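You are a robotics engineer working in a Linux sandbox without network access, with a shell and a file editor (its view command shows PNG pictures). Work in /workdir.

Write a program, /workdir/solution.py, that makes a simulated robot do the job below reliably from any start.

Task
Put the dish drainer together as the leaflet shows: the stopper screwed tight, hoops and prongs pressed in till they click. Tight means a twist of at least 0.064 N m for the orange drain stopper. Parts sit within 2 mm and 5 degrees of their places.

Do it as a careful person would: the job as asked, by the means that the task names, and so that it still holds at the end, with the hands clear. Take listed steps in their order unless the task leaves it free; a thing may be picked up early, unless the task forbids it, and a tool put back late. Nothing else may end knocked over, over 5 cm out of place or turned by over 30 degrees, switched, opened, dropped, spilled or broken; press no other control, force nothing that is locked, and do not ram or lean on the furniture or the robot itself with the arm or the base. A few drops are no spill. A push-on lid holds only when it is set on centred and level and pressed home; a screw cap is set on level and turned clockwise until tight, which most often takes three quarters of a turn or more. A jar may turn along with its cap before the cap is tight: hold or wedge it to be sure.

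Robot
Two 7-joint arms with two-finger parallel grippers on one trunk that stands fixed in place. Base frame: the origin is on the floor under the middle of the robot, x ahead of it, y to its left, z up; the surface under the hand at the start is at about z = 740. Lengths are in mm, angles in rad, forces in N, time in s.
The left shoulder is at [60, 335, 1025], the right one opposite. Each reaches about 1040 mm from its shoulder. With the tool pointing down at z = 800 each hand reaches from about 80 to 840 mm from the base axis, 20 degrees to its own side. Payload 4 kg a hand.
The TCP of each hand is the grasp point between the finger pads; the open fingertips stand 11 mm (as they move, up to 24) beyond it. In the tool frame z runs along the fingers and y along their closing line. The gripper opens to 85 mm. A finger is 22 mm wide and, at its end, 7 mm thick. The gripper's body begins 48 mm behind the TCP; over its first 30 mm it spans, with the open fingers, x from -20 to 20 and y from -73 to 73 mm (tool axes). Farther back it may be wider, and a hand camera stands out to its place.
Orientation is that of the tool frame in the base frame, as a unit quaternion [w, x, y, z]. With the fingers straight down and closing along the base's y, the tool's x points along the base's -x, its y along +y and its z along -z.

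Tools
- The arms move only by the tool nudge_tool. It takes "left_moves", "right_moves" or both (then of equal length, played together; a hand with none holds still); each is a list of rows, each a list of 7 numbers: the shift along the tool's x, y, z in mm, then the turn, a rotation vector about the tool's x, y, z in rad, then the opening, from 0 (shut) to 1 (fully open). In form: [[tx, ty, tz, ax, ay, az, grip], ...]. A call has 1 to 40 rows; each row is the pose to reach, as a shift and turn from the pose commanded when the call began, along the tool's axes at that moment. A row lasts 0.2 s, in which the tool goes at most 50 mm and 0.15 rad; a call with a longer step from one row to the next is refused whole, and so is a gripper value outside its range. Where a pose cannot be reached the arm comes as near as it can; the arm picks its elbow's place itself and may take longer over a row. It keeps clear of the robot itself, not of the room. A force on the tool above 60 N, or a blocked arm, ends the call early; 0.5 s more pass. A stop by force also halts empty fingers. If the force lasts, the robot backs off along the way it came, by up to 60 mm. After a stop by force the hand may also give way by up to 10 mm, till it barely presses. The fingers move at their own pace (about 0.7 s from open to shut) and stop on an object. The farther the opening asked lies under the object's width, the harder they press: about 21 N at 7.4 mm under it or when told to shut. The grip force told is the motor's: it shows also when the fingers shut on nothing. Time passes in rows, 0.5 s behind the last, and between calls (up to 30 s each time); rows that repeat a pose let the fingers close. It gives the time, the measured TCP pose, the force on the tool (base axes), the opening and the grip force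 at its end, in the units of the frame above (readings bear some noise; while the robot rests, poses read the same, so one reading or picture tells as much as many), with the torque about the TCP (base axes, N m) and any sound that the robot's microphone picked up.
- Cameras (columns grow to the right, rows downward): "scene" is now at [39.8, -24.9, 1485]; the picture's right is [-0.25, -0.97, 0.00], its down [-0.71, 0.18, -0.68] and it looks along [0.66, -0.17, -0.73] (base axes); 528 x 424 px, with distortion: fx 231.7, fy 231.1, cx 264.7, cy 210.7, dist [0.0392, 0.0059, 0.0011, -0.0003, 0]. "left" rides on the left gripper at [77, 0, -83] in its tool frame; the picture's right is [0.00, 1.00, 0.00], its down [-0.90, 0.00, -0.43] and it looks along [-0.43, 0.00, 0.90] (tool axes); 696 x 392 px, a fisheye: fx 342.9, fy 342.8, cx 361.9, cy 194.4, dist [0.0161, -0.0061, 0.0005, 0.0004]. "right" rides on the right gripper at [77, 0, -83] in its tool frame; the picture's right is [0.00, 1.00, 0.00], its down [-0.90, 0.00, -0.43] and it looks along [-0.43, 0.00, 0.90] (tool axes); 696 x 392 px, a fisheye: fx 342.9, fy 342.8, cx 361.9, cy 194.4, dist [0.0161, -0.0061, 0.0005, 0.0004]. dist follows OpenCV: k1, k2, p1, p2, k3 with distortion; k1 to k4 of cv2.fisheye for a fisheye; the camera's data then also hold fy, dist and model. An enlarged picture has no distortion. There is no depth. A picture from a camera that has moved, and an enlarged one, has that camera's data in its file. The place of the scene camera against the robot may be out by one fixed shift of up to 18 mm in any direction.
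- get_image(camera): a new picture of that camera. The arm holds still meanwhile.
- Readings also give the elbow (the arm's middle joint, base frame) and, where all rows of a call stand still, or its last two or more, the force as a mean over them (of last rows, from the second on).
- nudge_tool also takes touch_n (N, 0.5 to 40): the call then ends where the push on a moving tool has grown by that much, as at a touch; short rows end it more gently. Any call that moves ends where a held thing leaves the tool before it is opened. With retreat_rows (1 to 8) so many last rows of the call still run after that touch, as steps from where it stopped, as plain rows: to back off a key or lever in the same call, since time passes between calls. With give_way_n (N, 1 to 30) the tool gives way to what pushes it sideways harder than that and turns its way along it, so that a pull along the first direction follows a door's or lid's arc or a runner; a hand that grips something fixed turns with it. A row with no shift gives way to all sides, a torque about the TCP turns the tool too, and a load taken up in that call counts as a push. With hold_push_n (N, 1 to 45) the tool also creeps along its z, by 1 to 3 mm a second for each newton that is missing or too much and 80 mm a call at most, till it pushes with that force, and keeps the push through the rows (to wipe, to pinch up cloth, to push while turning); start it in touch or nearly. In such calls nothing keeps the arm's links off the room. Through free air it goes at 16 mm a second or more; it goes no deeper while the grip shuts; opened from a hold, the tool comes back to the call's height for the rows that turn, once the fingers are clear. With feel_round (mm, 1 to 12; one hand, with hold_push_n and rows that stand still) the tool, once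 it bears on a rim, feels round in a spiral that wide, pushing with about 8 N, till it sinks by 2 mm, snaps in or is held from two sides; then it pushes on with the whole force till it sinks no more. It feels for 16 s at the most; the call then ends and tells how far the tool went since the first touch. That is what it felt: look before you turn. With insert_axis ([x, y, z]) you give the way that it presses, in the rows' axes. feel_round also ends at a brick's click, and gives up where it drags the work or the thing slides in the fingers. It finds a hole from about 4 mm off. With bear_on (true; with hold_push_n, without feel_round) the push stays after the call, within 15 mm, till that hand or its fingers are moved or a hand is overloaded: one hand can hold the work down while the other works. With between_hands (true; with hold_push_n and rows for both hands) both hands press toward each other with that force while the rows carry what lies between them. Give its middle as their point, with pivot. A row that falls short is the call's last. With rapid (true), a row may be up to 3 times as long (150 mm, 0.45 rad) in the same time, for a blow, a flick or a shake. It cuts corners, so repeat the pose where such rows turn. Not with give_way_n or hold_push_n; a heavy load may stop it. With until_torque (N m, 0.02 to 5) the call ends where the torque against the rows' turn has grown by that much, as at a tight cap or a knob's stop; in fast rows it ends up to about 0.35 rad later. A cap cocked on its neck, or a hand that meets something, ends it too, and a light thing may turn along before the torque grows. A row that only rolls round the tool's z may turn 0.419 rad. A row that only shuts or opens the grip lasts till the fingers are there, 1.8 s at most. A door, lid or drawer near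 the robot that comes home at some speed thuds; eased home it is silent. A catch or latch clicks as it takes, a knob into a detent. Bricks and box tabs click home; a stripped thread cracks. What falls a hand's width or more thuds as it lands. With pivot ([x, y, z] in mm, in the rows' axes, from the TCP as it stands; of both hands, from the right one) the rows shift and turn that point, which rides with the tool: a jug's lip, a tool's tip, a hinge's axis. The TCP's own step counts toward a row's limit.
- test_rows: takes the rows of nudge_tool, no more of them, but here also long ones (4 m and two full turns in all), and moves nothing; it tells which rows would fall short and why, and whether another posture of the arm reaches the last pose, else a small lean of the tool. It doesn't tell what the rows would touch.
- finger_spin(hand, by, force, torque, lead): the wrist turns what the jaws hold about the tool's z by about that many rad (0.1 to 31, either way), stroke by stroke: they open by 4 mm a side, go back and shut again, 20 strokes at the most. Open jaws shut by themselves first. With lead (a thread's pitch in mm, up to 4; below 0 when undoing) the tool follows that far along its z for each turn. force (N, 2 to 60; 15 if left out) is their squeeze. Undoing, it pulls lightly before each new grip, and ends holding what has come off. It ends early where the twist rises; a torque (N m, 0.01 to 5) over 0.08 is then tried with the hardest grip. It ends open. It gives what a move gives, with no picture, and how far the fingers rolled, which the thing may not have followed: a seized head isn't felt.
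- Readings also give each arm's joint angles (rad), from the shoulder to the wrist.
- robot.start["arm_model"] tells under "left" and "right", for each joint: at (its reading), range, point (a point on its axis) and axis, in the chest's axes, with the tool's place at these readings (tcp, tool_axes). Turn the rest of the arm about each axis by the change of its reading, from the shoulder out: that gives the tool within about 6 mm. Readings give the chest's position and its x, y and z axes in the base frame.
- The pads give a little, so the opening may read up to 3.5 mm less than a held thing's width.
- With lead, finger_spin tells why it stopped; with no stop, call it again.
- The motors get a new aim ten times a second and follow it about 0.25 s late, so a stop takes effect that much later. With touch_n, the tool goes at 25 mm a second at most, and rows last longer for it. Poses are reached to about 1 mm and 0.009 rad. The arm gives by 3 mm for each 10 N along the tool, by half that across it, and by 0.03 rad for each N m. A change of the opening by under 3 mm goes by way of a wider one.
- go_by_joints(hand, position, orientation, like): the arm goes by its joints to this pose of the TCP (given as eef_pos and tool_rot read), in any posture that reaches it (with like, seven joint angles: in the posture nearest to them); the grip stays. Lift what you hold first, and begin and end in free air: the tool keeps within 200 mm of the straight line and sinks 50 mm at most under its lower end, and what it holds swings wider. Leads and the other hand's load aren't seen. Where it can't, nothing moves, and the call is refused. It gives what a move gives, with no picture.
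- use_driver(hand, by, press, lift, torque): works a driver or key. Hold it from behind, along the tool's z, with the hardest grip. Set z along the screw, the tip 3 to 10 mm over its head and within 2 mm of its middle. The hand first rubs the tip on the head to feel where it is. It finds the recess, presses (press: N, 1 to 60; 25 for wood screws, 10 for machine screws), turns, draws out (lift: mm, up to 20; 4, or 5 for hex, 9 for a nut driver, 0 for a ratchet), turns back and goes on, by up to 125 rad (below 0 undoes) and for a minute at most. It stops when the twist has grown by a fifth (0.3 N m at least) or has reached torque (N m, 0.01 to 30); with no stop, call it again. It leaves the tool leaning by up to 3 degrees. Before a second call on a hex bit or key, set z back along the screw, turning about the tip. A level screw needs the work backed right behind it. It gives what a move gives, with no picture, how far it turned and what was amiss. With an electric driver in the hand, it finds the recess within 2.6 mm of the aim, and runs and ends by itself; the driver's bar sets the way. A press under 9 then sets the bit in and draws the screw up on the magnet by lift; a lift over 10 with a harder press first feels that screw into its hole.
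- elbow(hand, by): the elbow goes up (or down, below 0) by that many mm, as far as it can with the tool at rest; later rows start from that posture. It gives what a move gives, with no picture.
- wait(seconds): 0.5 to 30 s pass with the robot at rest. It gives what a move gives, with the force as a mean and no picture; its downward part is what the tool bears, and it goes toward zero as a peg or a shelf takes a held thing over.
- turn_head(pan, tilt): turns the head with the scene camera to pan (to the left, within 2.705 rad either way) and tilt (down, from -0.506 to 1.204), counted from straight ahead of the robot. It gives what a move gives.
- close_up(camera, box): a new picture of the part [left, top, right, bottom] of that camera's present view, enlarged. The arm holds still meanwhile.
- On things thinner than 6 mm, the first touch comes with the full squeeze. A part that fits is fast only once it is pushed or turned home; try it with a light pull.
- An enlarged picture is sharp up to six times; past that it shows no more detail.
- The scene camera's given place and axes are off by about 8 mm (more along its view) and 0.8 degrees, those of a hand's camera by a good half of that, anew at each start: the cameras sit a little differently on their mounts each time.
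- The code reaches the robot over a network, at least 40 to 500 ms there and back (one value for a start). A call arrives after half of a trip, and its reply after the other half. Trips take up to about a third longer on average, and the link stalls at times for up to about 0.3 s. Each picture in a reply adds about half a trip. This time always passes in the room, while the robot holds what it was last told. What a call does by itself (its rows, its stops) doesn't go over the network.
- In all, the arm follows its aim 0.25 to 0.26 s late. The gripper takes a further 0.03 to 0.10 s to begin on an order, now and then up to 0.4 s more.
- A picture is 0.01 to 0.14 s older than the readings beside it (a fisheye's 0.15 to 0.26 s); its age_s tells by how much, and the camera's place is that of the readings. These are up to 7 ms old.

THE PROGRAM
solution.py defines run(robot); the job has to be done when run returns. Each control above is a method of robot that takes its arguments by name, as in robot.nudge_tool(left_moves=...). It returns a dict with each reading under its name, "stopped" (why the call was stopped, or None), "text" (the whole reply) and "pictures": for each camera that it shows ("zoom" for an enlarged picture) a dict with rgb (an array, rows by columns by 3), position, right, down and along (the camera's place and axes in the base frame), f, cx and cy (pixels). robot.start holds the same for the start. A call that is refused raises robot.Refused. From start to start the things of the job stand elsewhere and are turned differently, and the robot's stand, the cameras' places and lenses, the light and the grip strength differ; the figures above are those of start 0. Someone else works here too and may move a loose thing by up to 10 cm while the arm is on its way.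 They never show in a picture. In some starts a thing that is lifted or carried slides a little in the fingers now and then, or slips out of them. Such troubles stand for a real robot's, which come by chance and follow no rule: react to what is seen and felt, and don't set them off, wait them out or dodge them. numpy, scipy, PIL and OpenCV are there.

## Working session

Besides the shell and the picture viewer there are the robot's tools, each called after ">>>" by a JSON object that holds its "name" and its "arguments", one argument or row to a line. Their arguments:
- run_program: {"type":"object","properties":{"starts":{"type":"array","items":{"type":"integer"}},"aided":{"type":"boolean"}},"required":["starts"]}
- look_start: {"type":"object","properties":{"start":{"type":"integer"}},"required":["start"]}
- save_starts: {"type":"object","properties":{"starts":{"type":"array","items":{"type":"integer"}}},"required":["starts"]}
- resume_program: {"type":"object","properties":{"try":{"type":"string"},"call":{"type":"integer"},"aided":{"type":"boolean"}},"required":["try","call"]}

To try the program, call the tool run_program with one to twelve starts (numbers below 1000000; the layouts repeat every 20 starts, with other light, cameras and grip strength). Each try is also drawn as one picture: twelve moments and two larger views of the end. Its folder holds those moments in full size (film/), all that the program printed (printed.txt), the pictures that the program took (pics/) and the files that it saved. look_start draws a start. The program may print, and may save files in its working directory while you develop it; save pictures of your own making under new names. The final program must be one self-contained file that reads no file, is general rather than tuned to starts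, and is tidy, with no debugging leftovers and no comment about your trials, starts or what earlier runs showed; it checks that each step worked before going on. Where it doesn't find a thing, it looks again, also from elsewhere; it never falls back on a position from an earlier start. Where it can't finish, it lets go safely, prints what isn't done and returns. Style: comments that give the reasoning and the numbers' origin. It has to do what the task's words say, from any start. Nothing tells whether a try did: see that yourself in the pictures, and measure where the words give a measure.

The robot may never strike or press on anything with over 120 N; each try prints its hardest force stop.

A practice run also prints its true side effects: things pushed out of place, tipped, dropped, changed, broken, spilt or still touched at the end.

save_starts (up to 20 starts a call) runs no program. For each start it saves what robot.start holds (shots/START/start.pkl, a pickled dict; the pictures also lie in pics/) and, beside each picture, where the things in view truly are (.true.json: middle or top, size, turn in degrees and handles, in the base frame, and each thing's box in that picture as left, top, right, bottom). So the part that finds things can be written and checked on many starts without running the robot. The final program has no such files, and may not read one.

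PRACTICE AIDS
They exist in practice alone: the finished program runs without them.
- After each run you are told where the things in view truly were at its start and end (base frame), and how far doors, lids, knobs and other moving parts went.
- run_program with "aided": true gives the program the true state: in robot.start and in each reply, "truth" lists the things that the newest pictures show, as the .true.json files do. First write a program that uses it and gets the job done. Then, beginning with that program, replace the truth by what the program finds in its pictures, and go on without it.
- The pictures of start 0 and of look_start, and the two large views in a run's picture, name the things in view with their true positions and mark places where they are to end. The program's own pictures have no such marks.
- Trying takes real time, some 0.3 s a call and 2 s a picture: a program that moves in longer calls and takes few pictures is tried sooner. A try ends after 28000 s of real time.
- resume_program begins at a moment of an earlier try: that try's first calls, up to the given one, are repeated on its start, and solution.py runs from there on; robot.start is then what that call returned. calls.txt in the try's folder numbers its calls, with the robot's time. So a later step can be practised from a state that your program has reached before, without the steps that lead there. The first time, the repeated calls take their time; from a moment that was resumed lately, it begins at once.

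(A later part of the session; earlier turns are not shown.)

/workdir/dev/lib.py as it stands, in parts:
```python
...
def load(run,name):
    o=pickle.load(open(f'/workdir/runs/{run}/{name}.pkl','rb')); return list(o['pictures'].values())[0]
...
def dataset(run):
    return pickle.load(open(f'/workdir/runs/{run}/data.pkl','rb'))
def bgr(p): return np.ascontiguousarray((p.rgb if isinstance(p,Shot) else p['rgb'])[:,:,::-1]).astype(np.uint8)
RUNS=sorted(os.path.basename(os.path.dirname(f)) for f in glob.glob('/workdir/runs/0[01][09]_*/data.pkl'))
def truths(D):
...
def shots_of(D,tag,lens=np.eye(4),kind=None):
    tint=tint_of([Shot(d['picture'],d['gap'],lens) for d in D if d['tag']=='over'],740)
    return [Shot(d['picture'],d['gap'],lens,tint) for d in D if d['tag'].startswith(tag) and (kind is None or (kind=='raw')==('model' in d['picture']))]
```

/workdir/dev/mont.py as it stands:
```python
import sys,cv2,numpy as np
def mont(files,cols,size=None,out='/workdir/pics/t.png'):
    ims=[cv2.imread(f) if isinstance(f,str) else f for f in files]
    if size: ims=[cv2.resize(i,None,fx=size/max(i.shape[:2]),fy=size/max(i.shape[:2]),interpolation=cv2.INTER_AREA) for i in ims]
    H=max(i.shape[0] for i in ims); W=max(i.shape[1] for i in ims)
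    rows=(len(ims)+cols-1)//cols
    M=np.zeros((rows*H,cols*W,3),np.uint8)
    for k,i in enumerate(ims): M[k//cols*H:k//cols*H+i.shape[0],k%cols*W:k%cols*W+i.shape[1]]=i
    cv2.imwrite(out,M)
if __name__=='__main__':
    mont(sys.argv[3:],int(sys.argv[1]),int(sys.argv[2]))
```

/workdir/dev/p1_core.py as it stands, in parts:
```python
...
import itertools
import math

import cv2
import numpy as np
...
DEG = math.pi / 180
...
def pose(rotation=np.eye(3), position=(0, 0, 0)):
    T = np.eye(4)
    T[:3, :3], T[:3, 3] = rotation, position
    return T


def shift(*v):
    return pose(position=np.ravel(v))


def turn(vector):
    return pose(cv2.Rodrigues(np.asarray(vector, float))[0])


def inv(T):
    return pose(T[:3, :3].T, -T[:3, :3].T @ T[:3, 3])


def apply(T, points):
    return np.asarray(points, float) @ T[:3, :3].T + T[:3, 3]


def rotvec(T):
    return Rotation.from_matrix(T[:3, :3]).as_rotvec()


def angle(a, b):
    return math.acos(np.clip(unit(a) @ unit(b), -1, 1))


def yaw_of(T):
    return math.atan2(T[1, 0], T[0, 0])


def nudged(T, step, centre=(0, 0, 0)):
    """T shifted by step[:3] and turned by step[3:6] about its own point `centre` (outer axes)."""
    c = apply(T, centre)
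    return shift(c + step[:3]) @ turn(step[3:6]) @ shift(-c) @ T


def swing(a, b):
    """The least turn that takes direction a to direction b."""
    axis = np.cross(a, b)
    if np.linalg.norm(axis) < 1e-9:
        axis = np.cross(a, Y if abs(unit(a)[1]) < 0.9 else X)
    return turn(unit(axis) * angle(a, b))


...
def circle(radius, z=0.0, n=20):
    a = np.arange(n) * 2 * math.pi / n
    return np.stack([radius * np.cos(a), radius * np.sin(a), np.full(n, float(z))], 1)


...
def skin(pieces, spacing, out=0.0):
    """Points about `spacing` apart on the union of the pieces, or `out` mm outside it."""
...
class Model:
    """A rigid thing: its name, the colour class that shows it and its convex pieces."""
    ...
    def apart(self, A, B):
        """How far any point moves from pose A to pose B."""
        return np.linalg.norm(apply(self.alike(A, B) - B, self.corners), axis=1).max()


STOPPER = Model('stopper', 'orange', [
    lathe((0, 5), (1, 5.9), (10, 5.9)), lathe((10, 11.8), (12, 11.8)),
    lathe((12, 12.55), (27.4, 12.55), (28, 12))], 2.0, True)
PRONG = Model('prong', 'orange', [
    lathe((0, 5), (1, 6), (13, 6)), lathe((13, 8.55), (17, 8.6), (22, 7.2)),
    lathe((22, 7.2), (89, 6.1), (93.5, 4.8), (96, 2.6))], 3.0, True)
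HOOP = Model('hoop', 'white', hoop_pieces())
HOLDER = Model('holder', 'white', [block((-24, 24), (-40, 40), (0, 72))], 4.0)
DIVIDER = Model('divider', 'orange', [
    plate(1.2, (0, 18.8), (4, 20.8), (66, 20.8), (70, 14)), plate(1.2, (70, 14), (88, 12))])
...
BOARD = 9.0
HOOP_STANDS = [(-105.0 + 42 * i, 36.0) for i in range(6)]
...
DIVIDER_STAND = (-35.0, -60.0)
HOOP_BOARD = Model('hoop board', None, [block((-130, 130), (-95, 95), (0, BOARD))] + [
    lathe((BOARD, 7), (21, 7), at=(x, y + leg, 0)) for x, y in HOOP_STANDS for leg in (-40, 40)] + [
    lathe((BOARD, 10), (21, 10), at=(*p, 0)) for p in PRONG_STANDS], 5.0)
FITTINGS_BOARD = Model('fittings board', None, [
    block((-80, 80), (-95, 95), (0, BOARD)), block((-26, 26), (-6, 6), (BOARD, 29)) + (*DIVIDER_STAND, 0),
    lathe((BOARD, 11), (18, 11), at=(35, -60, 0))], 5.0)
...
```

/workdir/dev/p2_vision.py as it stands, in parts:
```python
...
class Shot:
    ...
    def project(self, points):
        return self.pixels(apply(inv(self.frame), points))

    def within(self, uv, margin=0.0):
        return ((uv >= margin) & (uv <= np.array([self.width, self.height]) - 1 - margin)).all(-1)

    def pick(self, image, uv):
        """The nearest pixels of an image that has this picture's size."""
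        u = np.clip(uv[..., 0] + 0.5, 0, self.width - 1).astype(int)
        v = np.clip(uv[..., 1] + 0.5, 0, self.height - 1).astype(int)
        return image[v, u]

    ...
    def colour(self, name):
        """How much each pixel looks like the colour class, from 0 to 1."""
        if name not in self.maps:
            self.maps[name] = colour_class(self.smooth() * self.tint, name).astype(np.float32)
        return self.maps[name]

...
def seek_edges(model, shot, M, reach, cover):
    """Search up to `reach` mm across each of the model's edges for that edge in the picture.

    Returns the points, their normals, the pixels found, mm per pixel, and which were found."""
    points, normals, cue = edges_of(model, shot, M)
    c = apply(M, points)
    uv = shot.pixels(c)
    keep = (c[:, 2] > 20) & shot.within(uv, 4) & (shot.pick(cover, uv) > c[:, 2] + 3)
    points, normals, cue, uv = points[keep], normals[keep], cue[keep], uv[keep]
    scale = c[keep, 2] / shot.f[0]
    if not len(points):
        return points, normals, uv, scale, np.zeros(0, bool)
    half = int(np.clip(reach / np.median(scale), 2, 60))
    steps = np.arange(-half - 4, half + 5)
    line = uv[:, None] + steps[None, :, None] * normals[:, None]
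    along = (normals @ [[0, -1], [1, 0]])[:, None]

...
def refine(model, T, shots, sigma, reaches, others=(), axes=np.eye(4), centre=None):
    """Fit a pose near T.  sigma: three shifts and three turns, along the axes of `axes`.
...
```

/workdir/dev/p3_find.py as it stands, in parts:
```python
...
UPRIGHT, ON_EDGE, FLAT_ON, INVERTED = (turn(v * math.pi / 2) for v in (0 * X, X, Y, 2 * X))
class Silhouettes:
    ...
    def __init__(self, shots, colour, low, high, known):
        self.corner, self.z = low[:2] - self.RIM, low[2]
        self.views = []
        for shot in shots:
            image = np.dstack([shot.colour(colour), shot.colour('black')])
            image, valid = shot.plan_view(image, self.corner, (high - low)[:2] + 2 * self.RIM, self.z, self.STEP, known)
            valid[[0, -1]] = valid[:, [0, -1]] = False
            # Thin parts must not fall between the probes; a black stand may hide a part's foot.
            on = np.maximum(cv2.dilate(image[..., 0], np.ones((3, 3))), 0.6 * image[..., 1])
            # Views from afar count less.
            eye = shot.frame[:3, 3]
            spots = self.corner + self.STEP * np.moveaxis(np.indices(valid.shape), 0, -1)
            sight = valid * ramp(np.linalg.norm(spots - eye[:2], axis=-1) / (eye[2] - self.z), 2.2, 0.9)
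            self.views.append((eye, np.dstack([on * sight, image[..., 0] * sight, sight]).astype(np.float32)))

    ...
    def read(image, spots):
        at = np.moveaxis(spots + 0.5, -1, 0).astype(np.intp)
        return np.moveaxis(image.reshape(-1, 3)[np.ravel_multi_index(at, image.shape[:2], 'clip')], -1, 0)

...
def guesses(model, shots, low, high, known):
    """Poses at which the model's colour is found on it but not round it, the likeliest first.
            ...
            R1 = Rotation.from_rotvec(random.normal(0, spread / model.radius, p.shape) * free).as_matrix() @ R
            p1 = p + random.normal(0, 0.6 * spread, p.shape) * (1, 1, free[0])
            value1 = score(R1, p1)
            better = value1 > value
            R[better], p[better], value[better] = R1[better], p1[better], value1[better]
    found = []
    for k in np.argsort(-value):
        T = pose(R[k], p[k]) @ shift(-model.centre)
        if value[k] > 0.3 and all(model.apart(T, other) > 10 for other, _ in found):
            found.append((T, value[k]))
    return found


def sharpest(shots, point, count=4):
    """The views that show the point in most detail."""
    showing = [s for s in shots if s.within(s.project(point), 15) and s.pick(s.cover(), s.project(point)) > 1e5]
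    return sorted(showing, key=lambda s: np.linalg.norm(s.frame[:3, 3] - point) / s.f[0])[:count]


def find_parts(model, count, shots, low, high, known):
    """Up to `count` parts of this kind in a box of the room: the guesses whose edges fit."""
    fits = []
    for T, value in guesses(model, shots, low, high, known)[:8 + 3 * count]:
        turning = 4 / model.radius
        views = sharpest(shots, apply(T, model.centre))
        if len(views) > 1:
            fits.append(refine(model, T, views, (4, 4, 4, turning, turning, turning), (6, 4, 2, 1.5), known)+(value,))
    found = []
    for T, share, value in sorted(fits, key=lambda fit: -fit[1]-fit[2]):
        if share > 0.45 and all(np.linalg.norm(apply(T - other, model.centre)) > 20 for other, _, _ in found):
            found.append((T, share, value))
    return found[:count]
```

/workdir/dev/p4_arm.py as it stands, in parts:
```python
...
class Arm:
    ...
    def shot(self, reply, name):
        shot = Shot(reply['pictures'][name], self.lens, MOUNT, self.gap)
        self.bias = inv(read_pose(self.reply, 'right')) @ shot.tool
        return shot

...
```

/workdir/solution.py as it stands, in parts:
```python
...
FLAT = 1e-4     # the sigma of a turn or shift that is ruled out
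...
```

```bash
cd /workdir; grep -h -i -B1 -A1 "heard" runs/00[5-8]*/printed.txt | cut -c1-400 | head -20; echo; cat runs/008_start3/printed.txt | cut -c1-260 | tail -40; echo; tail -25 runs/008_start3/calls.txt | cut -c1-220; ls runs/008_start3
```

```text
push t 64.3 [332.9 -51.2 830.2] [-0.   -0.   -3.14] F [0.5, 0.2, 0.2] T [-0.04, -0.01, 0.0] gap 13.1 38.7 None []
push t 65.3 [332.6 -51.1 828.2] [ 3.00e-03 -0.00e+00 -3.14e+00] F [-0.5, -0.7, 2.9] T [-0.07, -0.04, 0.0] gap 13.1 39.2 None ['heard: snap']
push t 66.3 [332.6 -51.  828.2] [-0.00e+00 -3.00e-03 -3.14e+00] F [-1.4, -1.7, 10.0] T [-0.11, 0.0, 0.01] gap 13.1 39.3 None []

free 0.0 0.017 -0.192
spin t 137.8 [ 437.7 -125.   783.9] [ 0.01  -0.014  2.048] F [0.3, 0.1, -0.1] T [-0.03, 0.03, -0.05] gap 38.4 0.0 the twist at the wrist rose to the torque asked for ['fingers rolled: 1.658', 'strokes: 3', 'stopped: the twist at the wrist rose to the torque as
[([439.0, -126.0, 760.0], 150.0, 0), ([382.0, -153.0, 751.0], 72.0, 0)]
open 0.0 0.021 2.048
grip -0.021 0.02 2.048
turn -0.024 0.023 1.962
[([439.0, -126.0, 760.0], 149.0, 0), ([383.0, -152.0, 751.0], 72.0, 0)]
turn -0.13 0.024 1.882
turn 0.074 0.037 1.813
turn 0.521 0.042 1.745
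[([439.0, -126.0, 760.0], 146.0, 0), ([383.0, -152.0, 751.0], 72.0, 0)]
turn 0.486 0.034 1.666
turn 0.274 0.019 1.576
turn 0.35 0.036 1.499
[([440.0, -126.0, 760.0], 146.0, 0), ([383.0, -152.0, 751.0], 71.0, 0)]
turn 0.264 0.031 1.418
turn 0.178 0.023 1.335
turn 0.108 0.02 1.253
[([440.0, -126.0, 760.0], 146.0, 0), ([383.0, -152.0, 751.0], 71.0, 0)]
turn 0.024 0.028 1.175
turn -0.12 0.01 1.082
turn 0.222 0.099 1.015
[([439.0, -126.0, 760.0], 146.0, 0), ([383.0, -152.0, 751.0], 71.0, 0)]
turn 0.531 0.068 0.942
turn 0.394 0.04 0.858
turn 0.416 0.04 0.784
[([439.0, -126.0, 760.0], 146.0, 0), ([382.0, -151.0, 751.0], 71.0, 0)]

175 327.9 s wait
176 329.2 s wait
177 330.5 s wait
178 331.8 s wait
179 333.1 s wait
180 334.4 s wait
181 336.4 s nudge_tool
182 337.6 s wait
183 338.9 s wait
184 340.2 s wait
185 341.5 s wait
186 342.8 s wait
187 344.1 s wait
188 345.4 s wait
189 346.7 s wait
190 348.7 s nudge_tool
191 350.0 s wait
192 351.3 s wait
193 352.5 s wait
194 353.8 s wait
195 355.1 s wait
196 356.4 s wait
197 357.7 s wait
198 359.0 s wait
199 359.3 s get_image
calls.txt
film
film.png
pics
printed.txt
solution.py
```

```bash
cd /workdir; cat runs/005_start3/printed.txt | cut -c1-300 | head -70; python3 - <<'E'
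import pickle
d=pickle.load(open('shots/0/start.pkl','rb')); print(d.keys()); print(d['text'][:1500])
o=pickle.load(open('runs/005_start3/hoopRz.pkl','rb')); print(o.keys()); print(o['text'][:800])
E
```

```text
m t 6.1 [ 399.8 -160.8  950.3] [3.00e-03 3.00e-03 3.14e+00] F [1.1, 0.5, 0.4] T [0.03, 0.01, 0.01] gap 85.2 0.2 None []
x+.3 t 7.1 [ 399.8 -160.9  950.1] [-6.00e-03 -3.00e-03 -3.14e+00] F [-0.6, 0.4, 0.0] T [0.01, 0.0, 0.0] gap 85.2 0.0 None []
x+.3 t 8.1 [ 399.3 -162.   950.1] [-6.00e-03 -3.00e-03 -3.14e+00] F [0.8, 0.4, 0.2] T [-0.01, 0.01, 0.04] gap 85.2 0.2 None []
x+.3 t 9.1 [ 400.7 -162.2  950.5] [-6.00e-03 -3.00e-03 -3.14e+00] F [-0.4, 0.4, 0.5] T [0.01, 0.0, 0.0] gap 85.2 0.1 None []
x+.3 t 10.1 [ 400.6 -162.1  950.5] [-6.00e-03 -3.00e-03 -3.14e+00] F [-1.1, 0.0, 0.9] T [-0.02, 0.02, 0.0] gap 85.2 0.1 None []
x-.3 t 11.1 [ 400.6 -162.1  950.5] [-6.00e-03 -3.00e-03 -3.14e+00] F [0.6, -0.2, -0.2] T [0.01, -0.05, -0.01] gap 85.2 0.1 None []
x-.3 t 12.1 [ 400.8 -160.9  950.2] [-6.00e-03 -3.00e-03 -3.14e+00] F [0.9, 0.5, 0.4] T [-0.01, -0.03, 0.05] gap 85.2 0.1 None []
x-.3 t 13.1 [ 400.8 -161.   950.1] [-6.00e-03 -3.00e-03 -3.14e+00] F [1.5, 0.1, 0.7] T [-0.01, 0.01, -0.01] gap 85.2 0.2 None []
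x-.3 t 14.1 [ 399.7 -160.7  950.1] [-6.00e-03 -3.00e-03 -3.14e+00] F [-0.8, 0.0, -0.4] T [0.01, 0.03, 0.01] gap 85.2 0.0 None []
conv t 15.1 [ 421.  -129.3  950. ] [ 0.009 -0.006 -3.142] F [0.1, 0.1, -0.7] T [0.0, -0.04, -0.01] gap 85.2 0.0 None []
conv t 16.0 [ 419.9 -130.5  950.1] [3.000e-03 0.000e+00 3.142e+00] F [-0.4, -0.2, -0.3] T [-0.01, -0.02, -0.03] gap 85.2 0.0 None []
conv t 17.0 [ 419.9 -130.5  949.9] [3.000e-03 3.000e-03 3.142e+00] F [-0.2, 0.7, -0.1] T [-0.02, -0.02, 0.01] gap 85.2 0.1 None []
conv t 18.1 [ 419.  -129.7  949.8] [-0.     0.013 -3.142] F [0.2, 0.9, -0.2] T [0.02, -0.01, -0.01] gap 85.2 0.0 None []
at prong t 34.3 [401.9  53.3 831.9] [ 0.02   0.029 -2.905] F [3.7, -7.0, 36.2] T [3.03, -0.91, -0.57] gap 30.1 0.0 None []
gripped t 36.6 [402.7  52.8 832.2] [ 0.02   0.029 -2.903] F [3.3, -7.9, 35.1] T [3.04, -0.92, -0.56] gap 13.1 39.0 None []
lift t 38.2 [398.   50.8 846.7] [-0.047 -0.021 -2.911] F [3.8, -12.8, 18.9] T [2.84, -0.42, -0.74] gap 13.1 39.2 None []
prong (array([ 399.6, -100.1,  939.9]), array([[ 0.99995   , -0.00800579, -0.00599184],
       [-0.00799379, -0.999966  ,  0.00202395],
       [-0.00600784, -0.00197595, -0.99998   ]]))
prong (array([399. , -99.5, 940.2]), array([[-1.00030109e-06,  9.99999000e-01,  1.41442574e-03],
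       [ 9.99999000e-01, -1.00030109e-06,  1.41442574e-03],
       [ 1.41442574e-03,  1.41442574e-03, -9.99997999e-01]]))
hover t 59.2 [332.8 -51.4 842.1] [-0.00e+00 -3.00e-03 -3.14e+00] F [-0.4, -0.6, 0.9] T [-0.02, 0.0, 0.01] gap 13.1 38.5 None []
push t 60.3 [332.9 -51.3 842. ] [-0.   -0.   -3.14] F [1.0, 0.5, 3.9] T [-0.01, 0.05, 0.01] gap 13.1 39.5 None []
push t 61.2 [333.7 -51.1 841.6] [-0.00e+00  3.00e-03 -3.14e+00] F [-0.4, -0.6, 11.0] T [0.0, 0.13, 0.05] gap 13.1 38.4 None []
push t 62.2 [333.8 -52.1 837.8] [ 3.000e-03 -3.000e-03 -3.142e+00] F [2.1, 0.0, -0.7] T [0.01, 0.07, 0.01] gap 13.1 38.8 None []
push t 63.2 [333.  -51.2 832.3] [-0.00e+00 -3.00e-03 -3.14e+00] F [1.2, -1.5, 0.1] T [-0.03, 0.01, -0.02] gap 13.1 39.6 None []
push t 64.3 [332.9 -51.2 830.2] [-0.   -0.   -3.14] F [0.5, 0.2, 0.2] T [-0.04, -0.01, 0.0] gap 13.1 38.7 None []
push t 65.3 [332.6 -51.1 828.2] [ 3.00e-03 -0.00e+00 -3.14e+00] F [-0.5, -0.7, 2.9] T [-0.07, -0.04, 0.0] gap 13.1 39.2 None ['heard: snap']
push t 66.3 [332.6 -51.  828.2] [-0.00e+00 -3.00e-03 -3.14e+00] F [-1.4, -1.7, 10.0] T [-0.11, 0.0, 0.01] gap 13.1 39.3 None []
push t 67.3 [332.7 -50.9 828.2] [-0.   -0.   -3.14] F [-2.3, -3.0, 12.8] T [-0.12, 0.04, 0.03] gap 13.1 38.5 None []
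push t 68.2 [332.8 -50.7 828.1] [-0.   -0.   -3.14] F [-1.9, -3.0, 18.9] T [-0.16, 0.1, 0.01] gap 13.1 39.0 None []
push t 69.2 [332.9 -50.7 828.1] [-0.     0.006 -3.14 ] F [-3.0, -3.2, 24.2] T [-0.07, 0.14, -0.01] gap 13.1 38.7 None []
open t 72.6 [333.5 -50.9 828. ] [ 3.00e-03  6.00e-03 -3.14e+00] F [0.2, -0.3, 0.0] T [-0.02, 0.0, -0.01] gap 29.5 0.1 None []
[{'name': 'orange glass prong', 'centre': [356.0, 228.0, 797.0], 'size': [17.0, 17.0, 96.0], 'yaw': 103.0, 'tilt': 0, 'foot_top_z': [749.0, 845.0]}, {'name': 'orange glass prong', 'centre': [369.0, 169.0, 797.0], 'size': [17.0, 17.0, 96.0], 'yaw': 103.0, 'tilt': 0, 'foot_top_z': [749.0, 845.0]}, {'n
at hoop t 81.2 [495.8  62.1 842.9] [-0.009  0.003 -2.893] F [-0.3, 0.0, 0.7] T [-0.04, 0.0, 0.02] gap 21.7 0.2 None []
gripped t 83.5 [496.  62. 843.] [-0.006  0.003 -2.901] F [-0.1, -0.4, 0.5] T [0.01, -0.01, -0.26] gap 8.3 38.9 None []
lift t 85.0 [496.1  61.1 875.6] [ 0.006 -0.003 -2.891] F [0.1, -0.5, 0.1] T [-0.03, 0.0, 0.02] gap 8.3 38.8 None []
hoop (array([ 400.7, -100.1,  940.6]), array([[ 9.99998e-01,  1.99998e-03, -5.99994e-06],
       [ 1.99998e-03, -9.99980e-01,  5.99994e-03],
       [ 5.99994e-06, -5.99994e-03, -9.99982e-01]]))
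hoop (array([399.9, -99.8, 940.1]), array([[ 2.82879772e-03,  9.99995999e-01, -1.20033850e-05],
       [ 9.99959989e-01, -2.82879772e-03, -8.48639316e-03],
       [-8.48639316e-03,  1.20033850e-05, -9.99963990e-01]]))
hover t 109.7 [ 426.3 -163.1  854.8] [0.006 0.    3.072] F [0.0, 0.8, -0.2] T [0.02, 0.01, 0.02] gap 8.0 38.4 None []
push t 110.7 [ 426.4 -163.2  851.4] [0.006 0.    3.072] F [-0.7, -0.2, 0.2] T [-0.01, 0.03, -0.02] gap 8.0 38.9 None []
push t 111.7 [ 426.7 -163.   851. ] [0.009 0.    3.072] F [-0.2, -0.6, 4.7] T [-0.01, 0.06, 0.0] gap 8.0 39.0 None []
push t 112.7 [ 426.8 -162.9  850.8] [0.009 0.    3.072] F [-1.0, -0.3, 8.0] T [-0.08, 0.09, 0.02] gap 8.0 39.0 None []
push t 113.7 [ 427.1 -161.2  850.4] [ 0.006 -0.006  3.072] F [-2.5, 0.4, 14.1] T [-0.05, 0.15, -0.01] gap 8.0 38.0 None []
push t 114.7 [ 427.4 -161.   850.3] [ 0.006 -0.012  3.072] F [-2.3, 1.7, 17.9] T [0.02, 0.15, 0.04] gap 8.0 38.6 None []
push t 115.7 [ 427.6 -161.1  850.2] [-3.000e-03 -1.200e-02  3.072e+00] F [-2.2, 2.5, 21.2] T [0.03, 0.09, -0.02] gap 8.0 38.5 None []
push t 116.6 [ 427.9 -159.3  849.7] [-0.006 -0.015  3.074] F [-3.2, 3.3, 25.9] T [0.04, 0.08, -0.04] gap 8.0 38.6 None []
push t 117.6 [ 428.6 -159.1  847.4] [-0.012 -0.018  3.073] F [-2.1, 3.3, 26.5] T [0.08, 0.03, 0.0] gap 8.0 39.1 None []
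push t 118.6 [ 429.1 -159.1  844.6] [-0.012 -0.018  3.073] F [-2.2, 3.9, 25.8] T [0.03, 0.04, -0.03] gap 8.0 38.2 None []
push t 119.6 [ 429.7 -159.8  841.9] [-0.015 -0.018  3.073] F [-1.9, 1.9, 26.7] T [0.04, 0.02, 0.02] gap 8.0 38.5 None []
push t 120.6 [ 430.2 -158.6  840.3] [-0.015 -0.018  3.071] F [-0.7, 2.4, 26.1] T [0.01, 0.02, 0.01] gap 8.0 38.4 None []
push t 121.6 [ 430.1 -159.6  837.9] [-0.018 -0.018  3.071] F [-0.3, 3.9, 26.4] T [0.01, -0.02, 0.02] gap 8.0 38.8 None []
open t 125.0 [ 431.2 -159.4  837.3] [-0.018 -0.018  3.071] F [0.0, 0.2, 0.3] T [-0.04, 0.03, 0.01] gap 17.3 0.0 None []
[{'name': 'white plate hoop', 'centre': [444.0, 263.0, 791.0], 'size': [11.0, 91.0, 84.0], 'yaw': -77.0, 'tilt': 0, 'foot_top_z': [749.0, 833.0]}, {'name': 'white plate hoop', 'centre': [453.0, 222.0, 791.0], 'size': [11.0, 91.0, 84.0], 'yaw': -77.0, 'tilt': 0, 'foot_top_z': [749.0, 833.0]}, {'name'
dict_keys(['stopped', 'text', 't', 'left_eef_pos', 'left_tool_rot', 'left_wrist_force', 'left_torque', 'left_finger_gap', 'left_finger_force', 'left_joint angles', 'left_elbow', 'right_eef_pos', 'right_tool_rot', 'right_wrist_force', 'right_torque', 'right_finger_gap', 'right_finger_force', 'right_joint angles', 'right_elbow', 'chest position', 'chest axes', 'head pan, tilt', 'pictures', 'arm_model'])
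t: 0.0
left_eef_pos: [502.2, 207.3, 1043.2]
left_tool_rot: [0.0, 0.0, 1.0, -0.001]
left_wrist_force: [-0.2, -0.2, 0.8]
left_torque: [0.01, -0.01, 0.01]
left_finger_gap: 85.4
left_finger_force: 0.1
left_joint angles: [-0.087, 0.422, -0.546, 1.396, 0.216, 1.382, 2.681]
left_elbow: [227.7, 349.8, 1408.5]
right_eef_pos: [425.5, -174.2, 1059.0]
right_tool_rot: [0.0, 0.0, 1.0, 0.0]
right_wrist_force: [-0.2, 0.2, 0.7]
right_torque: [0.02, -0.01, 0.01]
right_finger_gap: 85.3
right_finger_force: 0.1
right_joint angles: [-0.18, 0.302, -0.78, 1.552, 0.215, 1.375, 2.522]
right_elbow: [180.7, -360.8, 1425.2]
chest position: [0.0, -0.0, 1024.8]
chest axes: [[1.0, 0.0, 0.0], [0.0, 1.0, 0.0], [0.0, 0.0, 1.0]]
head pan, tilt: [-0.255, 0.822]
dict_keys(['stopped', 'text', '2.91 times; it has an f, cx and cy of its own', 'truth', 'pictures', 'pose'])
2.91 times; it has an f, cx and cy of its own
```

```bash
cd /workdir/dev; python3 - <<'E'
s=open('p3_find.py').read()
s=s.replace('''        if value[k] > 0.3 and all(model.apart(T, other) > 10 for other, _ in found):
            found.append((T, value[k]))
''','''        near = [other for other, _ in found if np.linalg.norm(apply(T - other, model.centre)) < 20]
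        if value[k] > 0.3 and len(near) < 4 and all(model.apart(T, other) > 10 for other in near):
            found.append((T, value[k]))
''')
s=s[:s.index('def find_parts(')]+'''def upright(T):
    return T[2, 2] > 0.9999


def stood_up(model, T):
    return nudged(T, np.r_[0, 0, 0, rotvec(swing(T[:3, 2], Z))], model.centre)


def fit_part(model, T, shots, others, spread=4.0):
    """Fit a part that is within about `spread` mm of T; one that stands upright stays so."""
    turning = spread / model.radius
    tipping = FLAT if upright(T) else turning
    reaches = (1.5 * spread, spread, spread / 2, 1.2)
    return refine(model, T, shots, (spread, spread, spread / 2, tipping, tipping, turning), reaches, others)


def find_parts(model, count, shots, low, high, known):
    """Up to `count` parts of this kind in a box of the room: the guesses whose edges fit."""
    fits = []
    for guess, value in guesses(model, shots, low, high, known)[:8 + 4 * count]:
        views = sharpest(shots, apply(guess, model.centre))
        tries = [guess, stood_up(model, guess)] if guess[2, 2] > 0.9 else [guess]
        if model is not HOOP:       # from afar, the others look much the same end over end
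            tries.append(guess @ shift(model.centre) @ INVERTED @ shift(-model.centre))
        for T in tries:
            if len(views) > 1 and (T[2, 2] > -0.5 or model in (STOPPER, HOLDER)):
                T, share = fit_part(model, T, views, known)
                if share > 0.4:
                    fits.append((share + value + 0.04 * upright(T), T))
    found = []
    for _, T in sorted(fits, key=lambda fit: -fit[0]):
        if all(np.linalg.norm(apply(T - other.pose, model.centre)) > 20 for other in found):
            found.append(Thing(model, T))
    return found[:count]


def find_boards(parts, shots, table):
    """The boards under upright hoops or the divider, told by where their black stands show."""
    boards = []
    for board, model, places in ((HOOP_BOARD, HOOP, [shift(*p, BOARD) @ turn(Z * math.pi / 2) for p in HOOP_STANDS]),
                                 (FITTINGS_BOARD, DIVIDER, [shift(*DIVIDER_STAND, BOARD)])):
        stands = np.array([piece.mean(0) for piece in board.pieces[1:]])

        def blackness(T):
            spots = apply(T, stands)
            seen = [(s.within(s.project(spots)), s.pick(s.colour('black'), s.project(spots))) for s in shots]
            return (sum(ok * black for ok, black in seen) / np.maximum(sum(ok for ok, _ in seen), 1)).mean()

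        tries = [T @ half @ inv(place) for kind, T in parts for half in model.turns for place in places
                 if kind is model and upright(T) and abs(T[2, 3] - table - BOARD) < 4]
        if tries:
            boards.append(Thing(board, max(tries, key=blackness)))
    return boards
'''
open('p3_find.py','w').write(s)
s=open('p1_core.py').read()
s=s.replace("import math\n","import math\nfrom collections import namedtuple\n")
s=s.replace("STOPPER = Model('stopper'","Thing = namedtuple('Thing', 'model pose')\n\nSTOPPER = Model('stopper'")
open('p1_core.py','w').write(s)
E
cat > t10.py <<'E'
from lib import *
cal=pickle.load(open('cal.pkl','rb'))
NAMES={PRONG:('orange glass prong',4),DIVIDER:('orange cutlery divider',1),STOPPER:('orange drain stopper',1),HOLDER:('white cutlery holder',1),HOOP:('white plate hoop',6)}
ims=[]; out={}
for run in (sys.argv[1:] or RUNS):
    D=dataset(run); L,B=cal[run]; TT=truths(D); S=shots_of(D,'sur',L)+shots_of(D,'over',L)+shots_of(D,'cal',L,'raw')
    known=[]; line=run[4:]
    for m,(n,k) in NAMES.items():
        low=np.array([B[0,3]-330,B[1,3]-550,B[2,3]]); high=np.array([B[0,3]+230,B[1,3]+600,B[2,3]+110])
        t=time.time(); F=find_parts(m,k,S,low,high,known); t=time.time()-t
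        known+=F
        e=[min(np.linalg.norm(apply(f.pose,m.centre)-x['centre']) for x in TT[n]) for f in F]
        tilt=[angle(f.pose[:3,2],Z)/DEG for f in F]
        line+=f' | {m.name[:3]} {len(F)} '+(f'e{max(e):.1f} t{max(tilt):.0f}/{TT[n][0].get("tilt",0):.0f}' if F else '')+f' {t:.0f}s'
    boards=find_boards(known,S,B[2,3])
    print(line,[(np.round(T[:2,3]).tolist(),round(yaw_of(T)/DEG)) for _,T in boards],[(TT[n][0]['centre'][:2],TT[n][0]['yaw']) for n in('hoop board','fittings board') if n in TT],flush=True)
    s=S[2]; im=bgr(s)
    for m,T in boards:
        for u in s.project(apply(T,m.skin[m.skin[:,2]>8.9][::3])): cv2.circle(im,tuple(u.round().astype(int).tolist()),0,(0,255,0))
    ims.append(im)
mont(ims,3,640)
E
python3 t10.py
```

```text
start0 | pro 4 e2.5 t1/0 3s | div 1 e2.6 t0/0 1s | sto 1 e1.0 t0/0 2s | hol 1 e1.3 t5/7 3s | hoo 6 e2.1 t0/0 5s [([586.0, 106.0], -85), ([623.0, -531.0], -90)] [([585.0, 106.0], -85.0), ([623.0, -528.0], -88.0)]
start11 | pro 4 e6.4 t0/0 2s | div 1 e1.8 t0/0 2s | sto 1 e2.9 t0/0 2s | hol 1 e3.1 t7/8 3s | hoo 6 e5.8 t0/0 5s [([382.0, 74.0], -87), ([386.0, -586.0], -105)] [([384.0, 72.0], -86.0), ([384.0, -586.0], -106.0)]
start12 | pro 4 e4.9 t0/0 2s | div 1 e5.8 t0/0 2s | sto 1 e2.9 t65/65 2s | hol 1 e3.8 t0/0 3s | hoo 6 e256.6 t91/0 5s [([390.0, 113.0], -100), ([263.0, -489.0], 100)] [([391.0, 113.0], -100.0), ([394.0, -534.0], -74.0)]
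start5 | pro 4 e2.6 t1/0 3s | div 1 e0.3 t0/0 2s | sto 1 e2.1 t93/90 2s | hol 1 e0.7 t2/0 3s | hoo 6 e3.9 t1/0 6s [([401.0, 156.0], -84), ([388.0, -428.0], -97)] [([404.0, 155.0], -83.0), ([388.0, -430.0], -98.0)]
start101 | pro 4 e2.5 t0/0 3s | div 1 e5.5 t0/0 2s | sto 1 e0.8 t0/0 3s | hol 1 e0.4 t0/0 4s | hoo 6 e3.7 t0/0 6s [([515.0, 129.0], -86)] [([517.0, 129.0], -86.0), ([488.0, -524.0], -91.0)]
start103 | pro 4 e5.1 t0/0 3s | div 1 e2.2 t0/0 2s | sto 1 e2.5 t0/0 3s | hol 1 e4.9 t2/0 4s | hoo 6 e3.0 t0/0 6s [([437.0, 155.0], -77), ([441.0, -458.0], -89)] [([437.0, 156.0], -76.0), ([440.0, -457.0], -88.0)]
start104 | pro 4 e3.0 t0/0 3s | div 1 e1.7 t0/0 2s | sto 1 e4.8 t0/0 2s | hol 1 e2.1 t0/0 4s | hoo 6 e5.9 t89/0 5s [([712.0, 104.0], -81), ([734.0, -513.0], -83)] [([712.0, 104.0], -81.0), ([733.0, -514.0], -85.0)]
start108 | pro 4 e4.7 t0/0 3s | div 1 e1.3 t0/0 2s | sto 1 e10.0 t175/0 2s | hol 1 e1.9 t8/8 3s | hoo 6 e41.8 t2/0 6s [([397.0, 85.0], -94), ([392.0, -567.0], -84)] [([399.0, 85.0], -94.0), ([393.0, -566.0], -83.0)]
start110 | pro 4 e2.3 t0/0 3s | div 1 e918.4 t80/0 2s | sto 1 e0.7 t0/0 3s | hol 1 e1.8 t11/13 4s | hoo 6 e3.6 t0/0 6s [([409.0, 62.0], -81)] [([411.0, 63.0], -81.0), ([391.0, -553.0], -80.0)]
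start117 | pro 4 e4.4 t1/0 3s | div 1 e1.5 t0/0 2s | sto 1 e2.8 t0/0 2s | hol 1 e1.6 t0/0 3s | hoo 6 e252.3 t90/0 5s [([387.0, 105.0], -86), ([385.0, -507.0], -107)] [([388.0, 106.0], -85.0), ([387.0, -507.0], -107.0)]
start118 | pro 4 e3.6 t0/0 3s | div 1 e3.1 t0/0 2s | sto 1 e2.3 t176/180 2s | hol 1 e2.3 t1/0 3s | hoo 4 e4.9 t0/0 6s [([466.0, 71.0], -87), ([446.0, -527.0], -82)] [([467.0, 72.0], -87.0), ([446.0, -523.0], -80.0)]
start119 | pro 4 e2.1 t0/0 3s | div 1 e0.7 t6/0 2s | sto 1 e1.2 t0/0 2s | hol 1 e1.4 t12/11 3s | hoo 6 e1.9 t1/0 5s [([514.0, 63.0], -86)] [([516.0, 63.0], -86.0), ([488.0, -550.0], -80.0)]
```

View /workdir/pics/t.png

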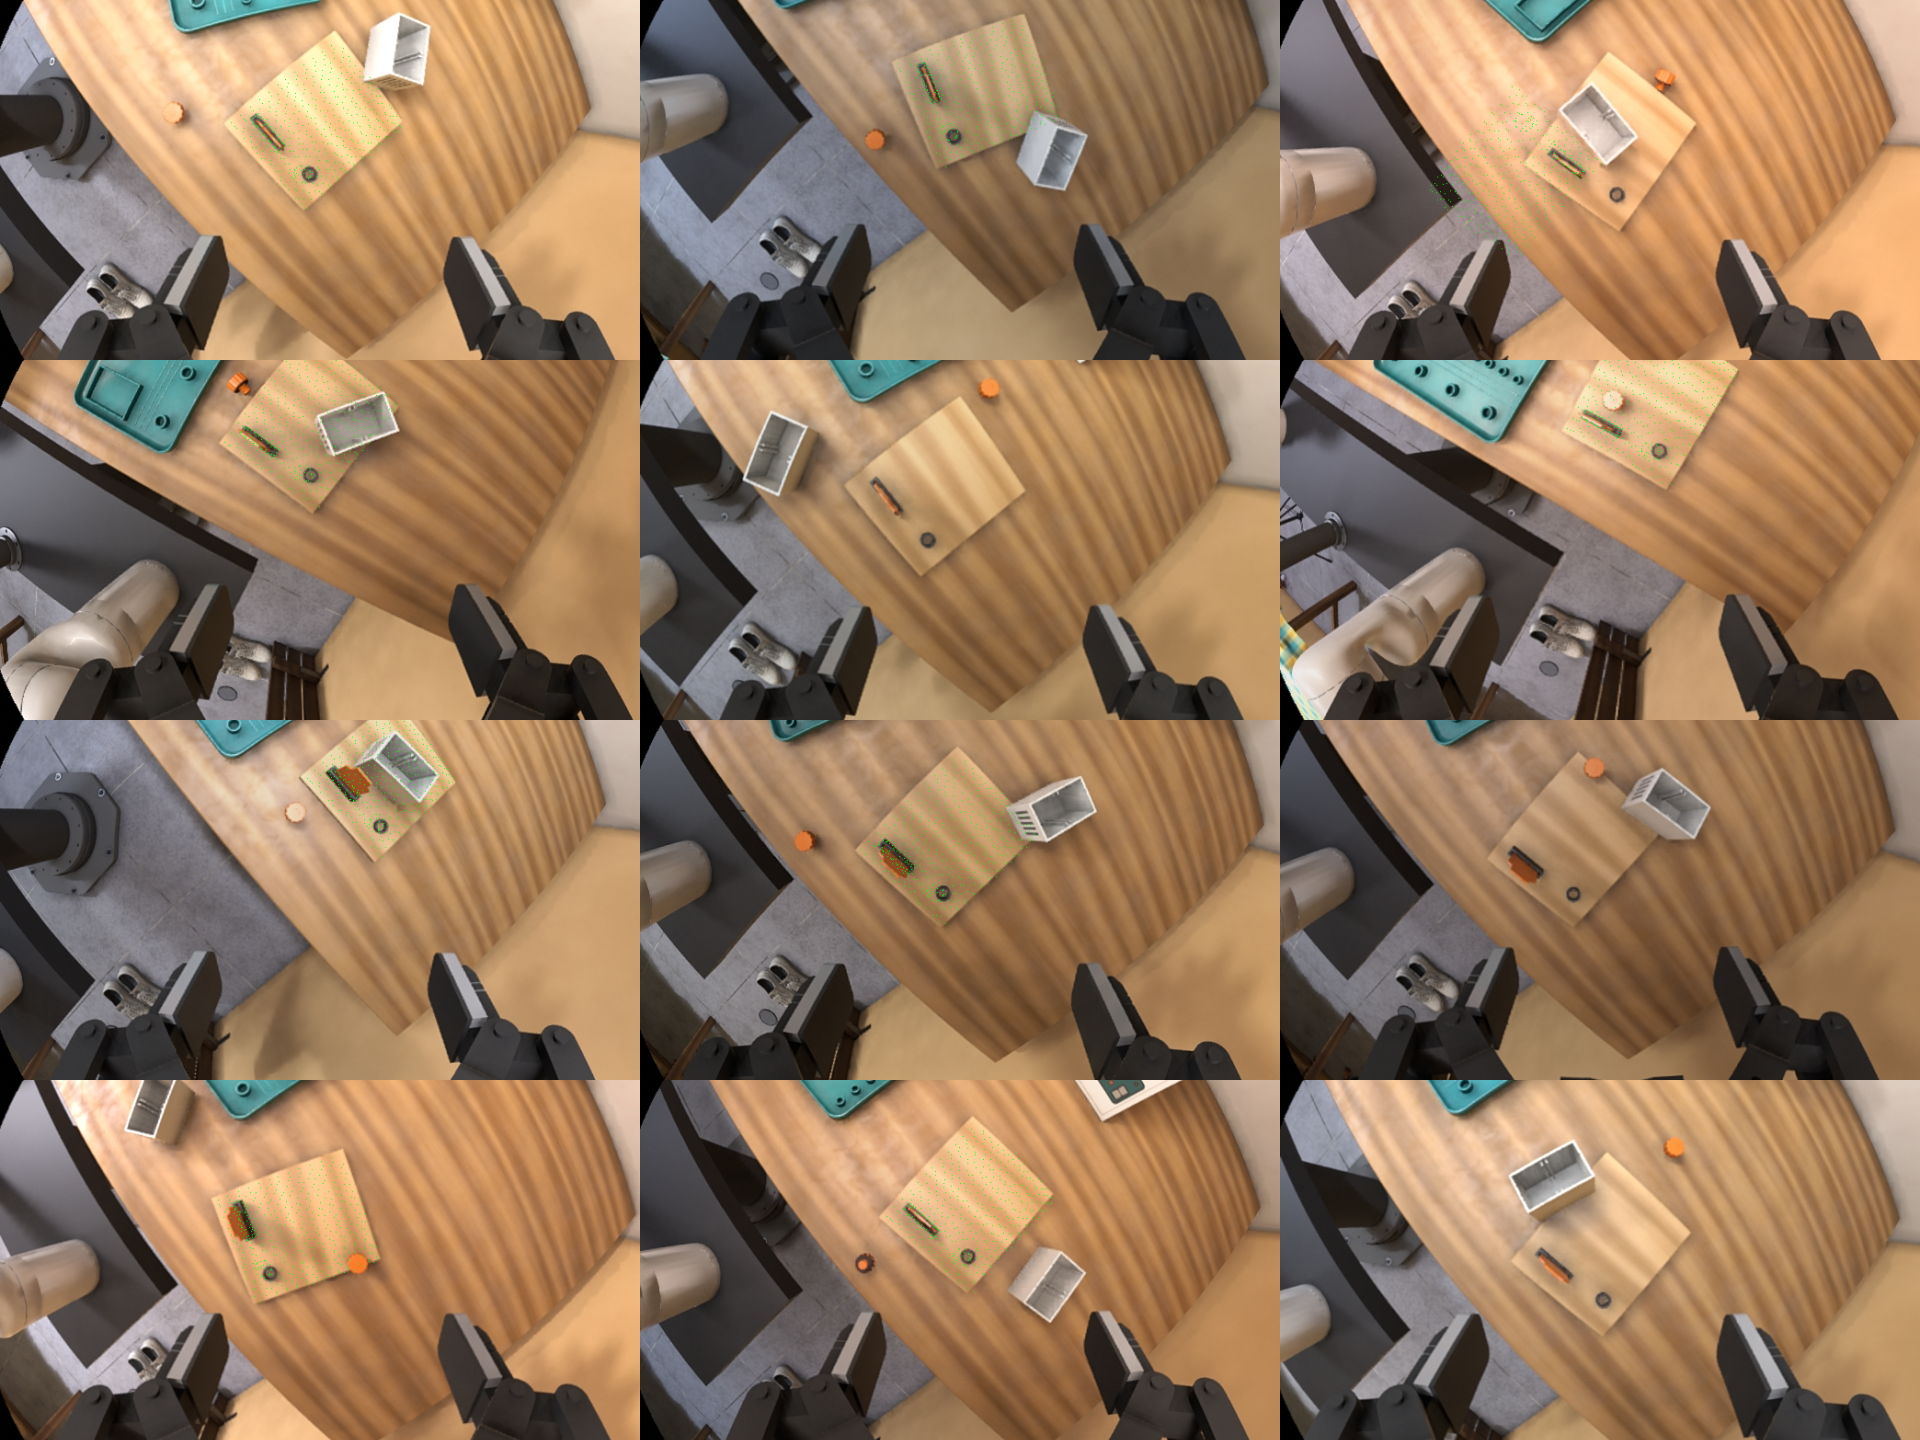

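```bash
cd /workdir/dev; python3 - <<'E'
s=open('p3_find.py').read()
s=s.replace('''            on = np.maximum(cv2.dilate(image[..., 0], np.ones((3, 3))), 0.6 * image[..., 1])
''','''            black = 0.55 * image[..., 1]
            on, round_it = (np.maximum(c, black) for c in (cv2.dilate(image[..., 0], np.ones((3, 3))), image[..., 0]))
''').replace("np.dstack([on * sight, image[..., 0] * sight, sight])","np.dstack([on * sight, round_it * sight, sight])")
s=s.replace("fits.append((share + value + 0.04 * upright(T), T))","fits.append((share + value + (0.04 if model in (STOPPER, HOLDER) else 0.25) * upright(T), T))")
old=s[s.index("        stands = np.array([piece.mean(0)"):s.index("        tries = [T @ half")]
new='''        stands = np.array([piece.mean(0) for piece in board.pieces[1:]])

        def looks(colour, spots):
            seen = [(s.within(s.project(spots)), s.pick(s.colour(colour), s.project(spots))) for s in shots]
            return (sum(ok * shown for ok, shown in seen) / np.maximum(sum(ok for ok, _ in seen), 1)).mean()

'''
s=s.replace(old,new).replace("max(tries, key=blackness)","max(tries, key=lambda T: looks('black', apply(T, stands))\n                                           + looks('wood', apply(T, board.pieces[0])))")
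s=s.replace("abs(T[2, 3] - table - BOARD) < 4]","abs(T[2, 3] - table - BOARD) < 6]")
open('p3_find.py','w').write(s)
s=open('p2_vision.py').read()
s=s.replace('''    points, normals, cue, uv = points[keep]''','''    if model.colour != 'teal':      # a foot in a black stand shows no edge
        keep &= shot.pick(shot.colour('black'), uv - 2 * normals) < 0.5
    points, normals, cue, uv = points[keep]''')
open('p2_vision.py','w').write(s)
E
python3 t10.py | cut -c1-230
```

```text
start0 | pro 4 e2.1 t1/0 3s | div 1 e2.5 t0/0 1s | sto 1 e0.9 t0/0 2s | hol 1 e1.6 t5/7 3s | hoo 6 e11.7 t4/0 6s [([586.0, 107.0], -86), ([623.0, -530.0], -89)] [([585.0, 106.0], -85.0), ([623.0, -528.0], -88.0)]
start11 | pro 4 e5.6 t0/0 3s | div 1 e6.9 t0/0 2s | sto 1 e1.3 t0/0 2s | hol 1 e3.2 t6/8 3s | hoo 6 e1.9 t0/0 5s [([458.0, 36.0], 94)] [([384.0, 72.0], -86.0), ([384.0, -586.0], -106.0)]
start12 | pro 4 e1.6 t0/0 2s | div 0  2s | sto 1 e2.9 t61/65 2s | hol 1 e2.2 t0/0 3s | hoo 6 e40.2 t0/0 5s [([390.0, 113.0], -100)] [([391.0, 113.0], -100.0), ([394.0, -534.0], -74.0)]
start5 | pro 4 e3.5 t0/0 3s | div 1 e1.3 t0/0 2s | sto 1 e1.5 t91/90 2s | hol 1 e1.0 t1/0 3s | hoo 6 e2.1 t0/0 5s [([472.0, 164.0], 96), ([387.0, -430.0], -99)] [([404.0, 155.0], -83.0), ([388.0, -430.0], -98.0)]
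start101 | pro 4 e2.7 t1/0 2s | div 1 e7.0 t0/0 2s | sto 1 e0.6 t0/0 2s | hol 1 e0.3 t0/0 3s | hoo 6 e2.6 t0/0 6s [([587.0, 134.0], 94)] [([517.0, 129.0], -86.0), ([488.0, -524.0], -91.0)]
start103 | pro 4 e6.2 t1/0 3s | div 1 e7.9 t0/0 2s | sto 1 e2.1 t0/0 2s | hol 1 e2.7 t0/0 3s | hoo 6 e39.9 t0/0 5s [([437.0, 155.0], -76)] [([437.0, 156.0], -76.0), ([440.0, -457.0], -88.0)]
start104 | pro 4 e4.7 t0/0 3s | div 1 e3.8 t0/0 2s | sto 1 e4.6 t0/0 2s | hol 1 e2.5 t0/0 3s | hoo 6 e2.9 t0/0 5s [([782.0, 114.0], 99), ([734.0, -512.0], -83)] [([712.0, 104.0], -81.0), ([733.0, -514.0], -85.0)]
start108 | pro 4 e4.6 t0/0 2s | div 1 e1.3 t0/0 2s | sto 1 e0.5 t0/0 2s | hol 1 e2.1 t8/8 3s | hoo 6 e1.7 t0/0 6s [([397.0, 85.0], -93), ([392.0, -571.0], -88)] [([399.0, 85.0], -94.0), ([393.0, -566.0], -83.0)]
start110 | pro 4 e3.4 t0/0 3s | div 1 e1.6 t0/0 2s | sto 1 e0.6 t0/0 2s | hol 1 e2.3 t12/13 3s | hoo 6 e1.8 t0/0 6s [([481.0, 73.0], 99), ([388.0, -561.0], -87)] [([411.0, 63.0], -81.0), ([391.0, -553.0], -80.0)]
start117 | pro 4 e3.7 t0/0 3s | div 1 e3.5 t0/0 2s | sto 1 e1.3 t13/0 2s | hol 1 e1.6 t0/0 4s | hoo 6 e270.8 t95/0 6s [([457.0, 114.0], 95), ([385.0, -506.0], -107)] [([388.0, 106.0], -85.0), ([387.0, -507.0], -107.0)]
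start118 | pro 4 e6.3 t0/0 3s | div 1 e7.7 t0/0 2s | sto 1 e3.7 t172/180 2s | hol 1 e2.8 t2/0 4s | hoo 2 e1.3 t1/0 6s [([538.0, 74.0], 93)] [([467.0, 72.0], -87.0), ([446.0, -523.0], -80.0)]
start119 | pro 4 e1.7 t0/0 3s | div 1 e4.8 t0/0 2s | sto 1 e3.0 t0/0 2s | hol 1 e1.4 t13/11 3s | hoo 6 e1.4 t0/0 6s [([515.0, 63.0], -86), ([487.0, -552.0], -82)] [([516.0, 63.0], -86.0), ([488.0, -550.0], -80.0)]
```

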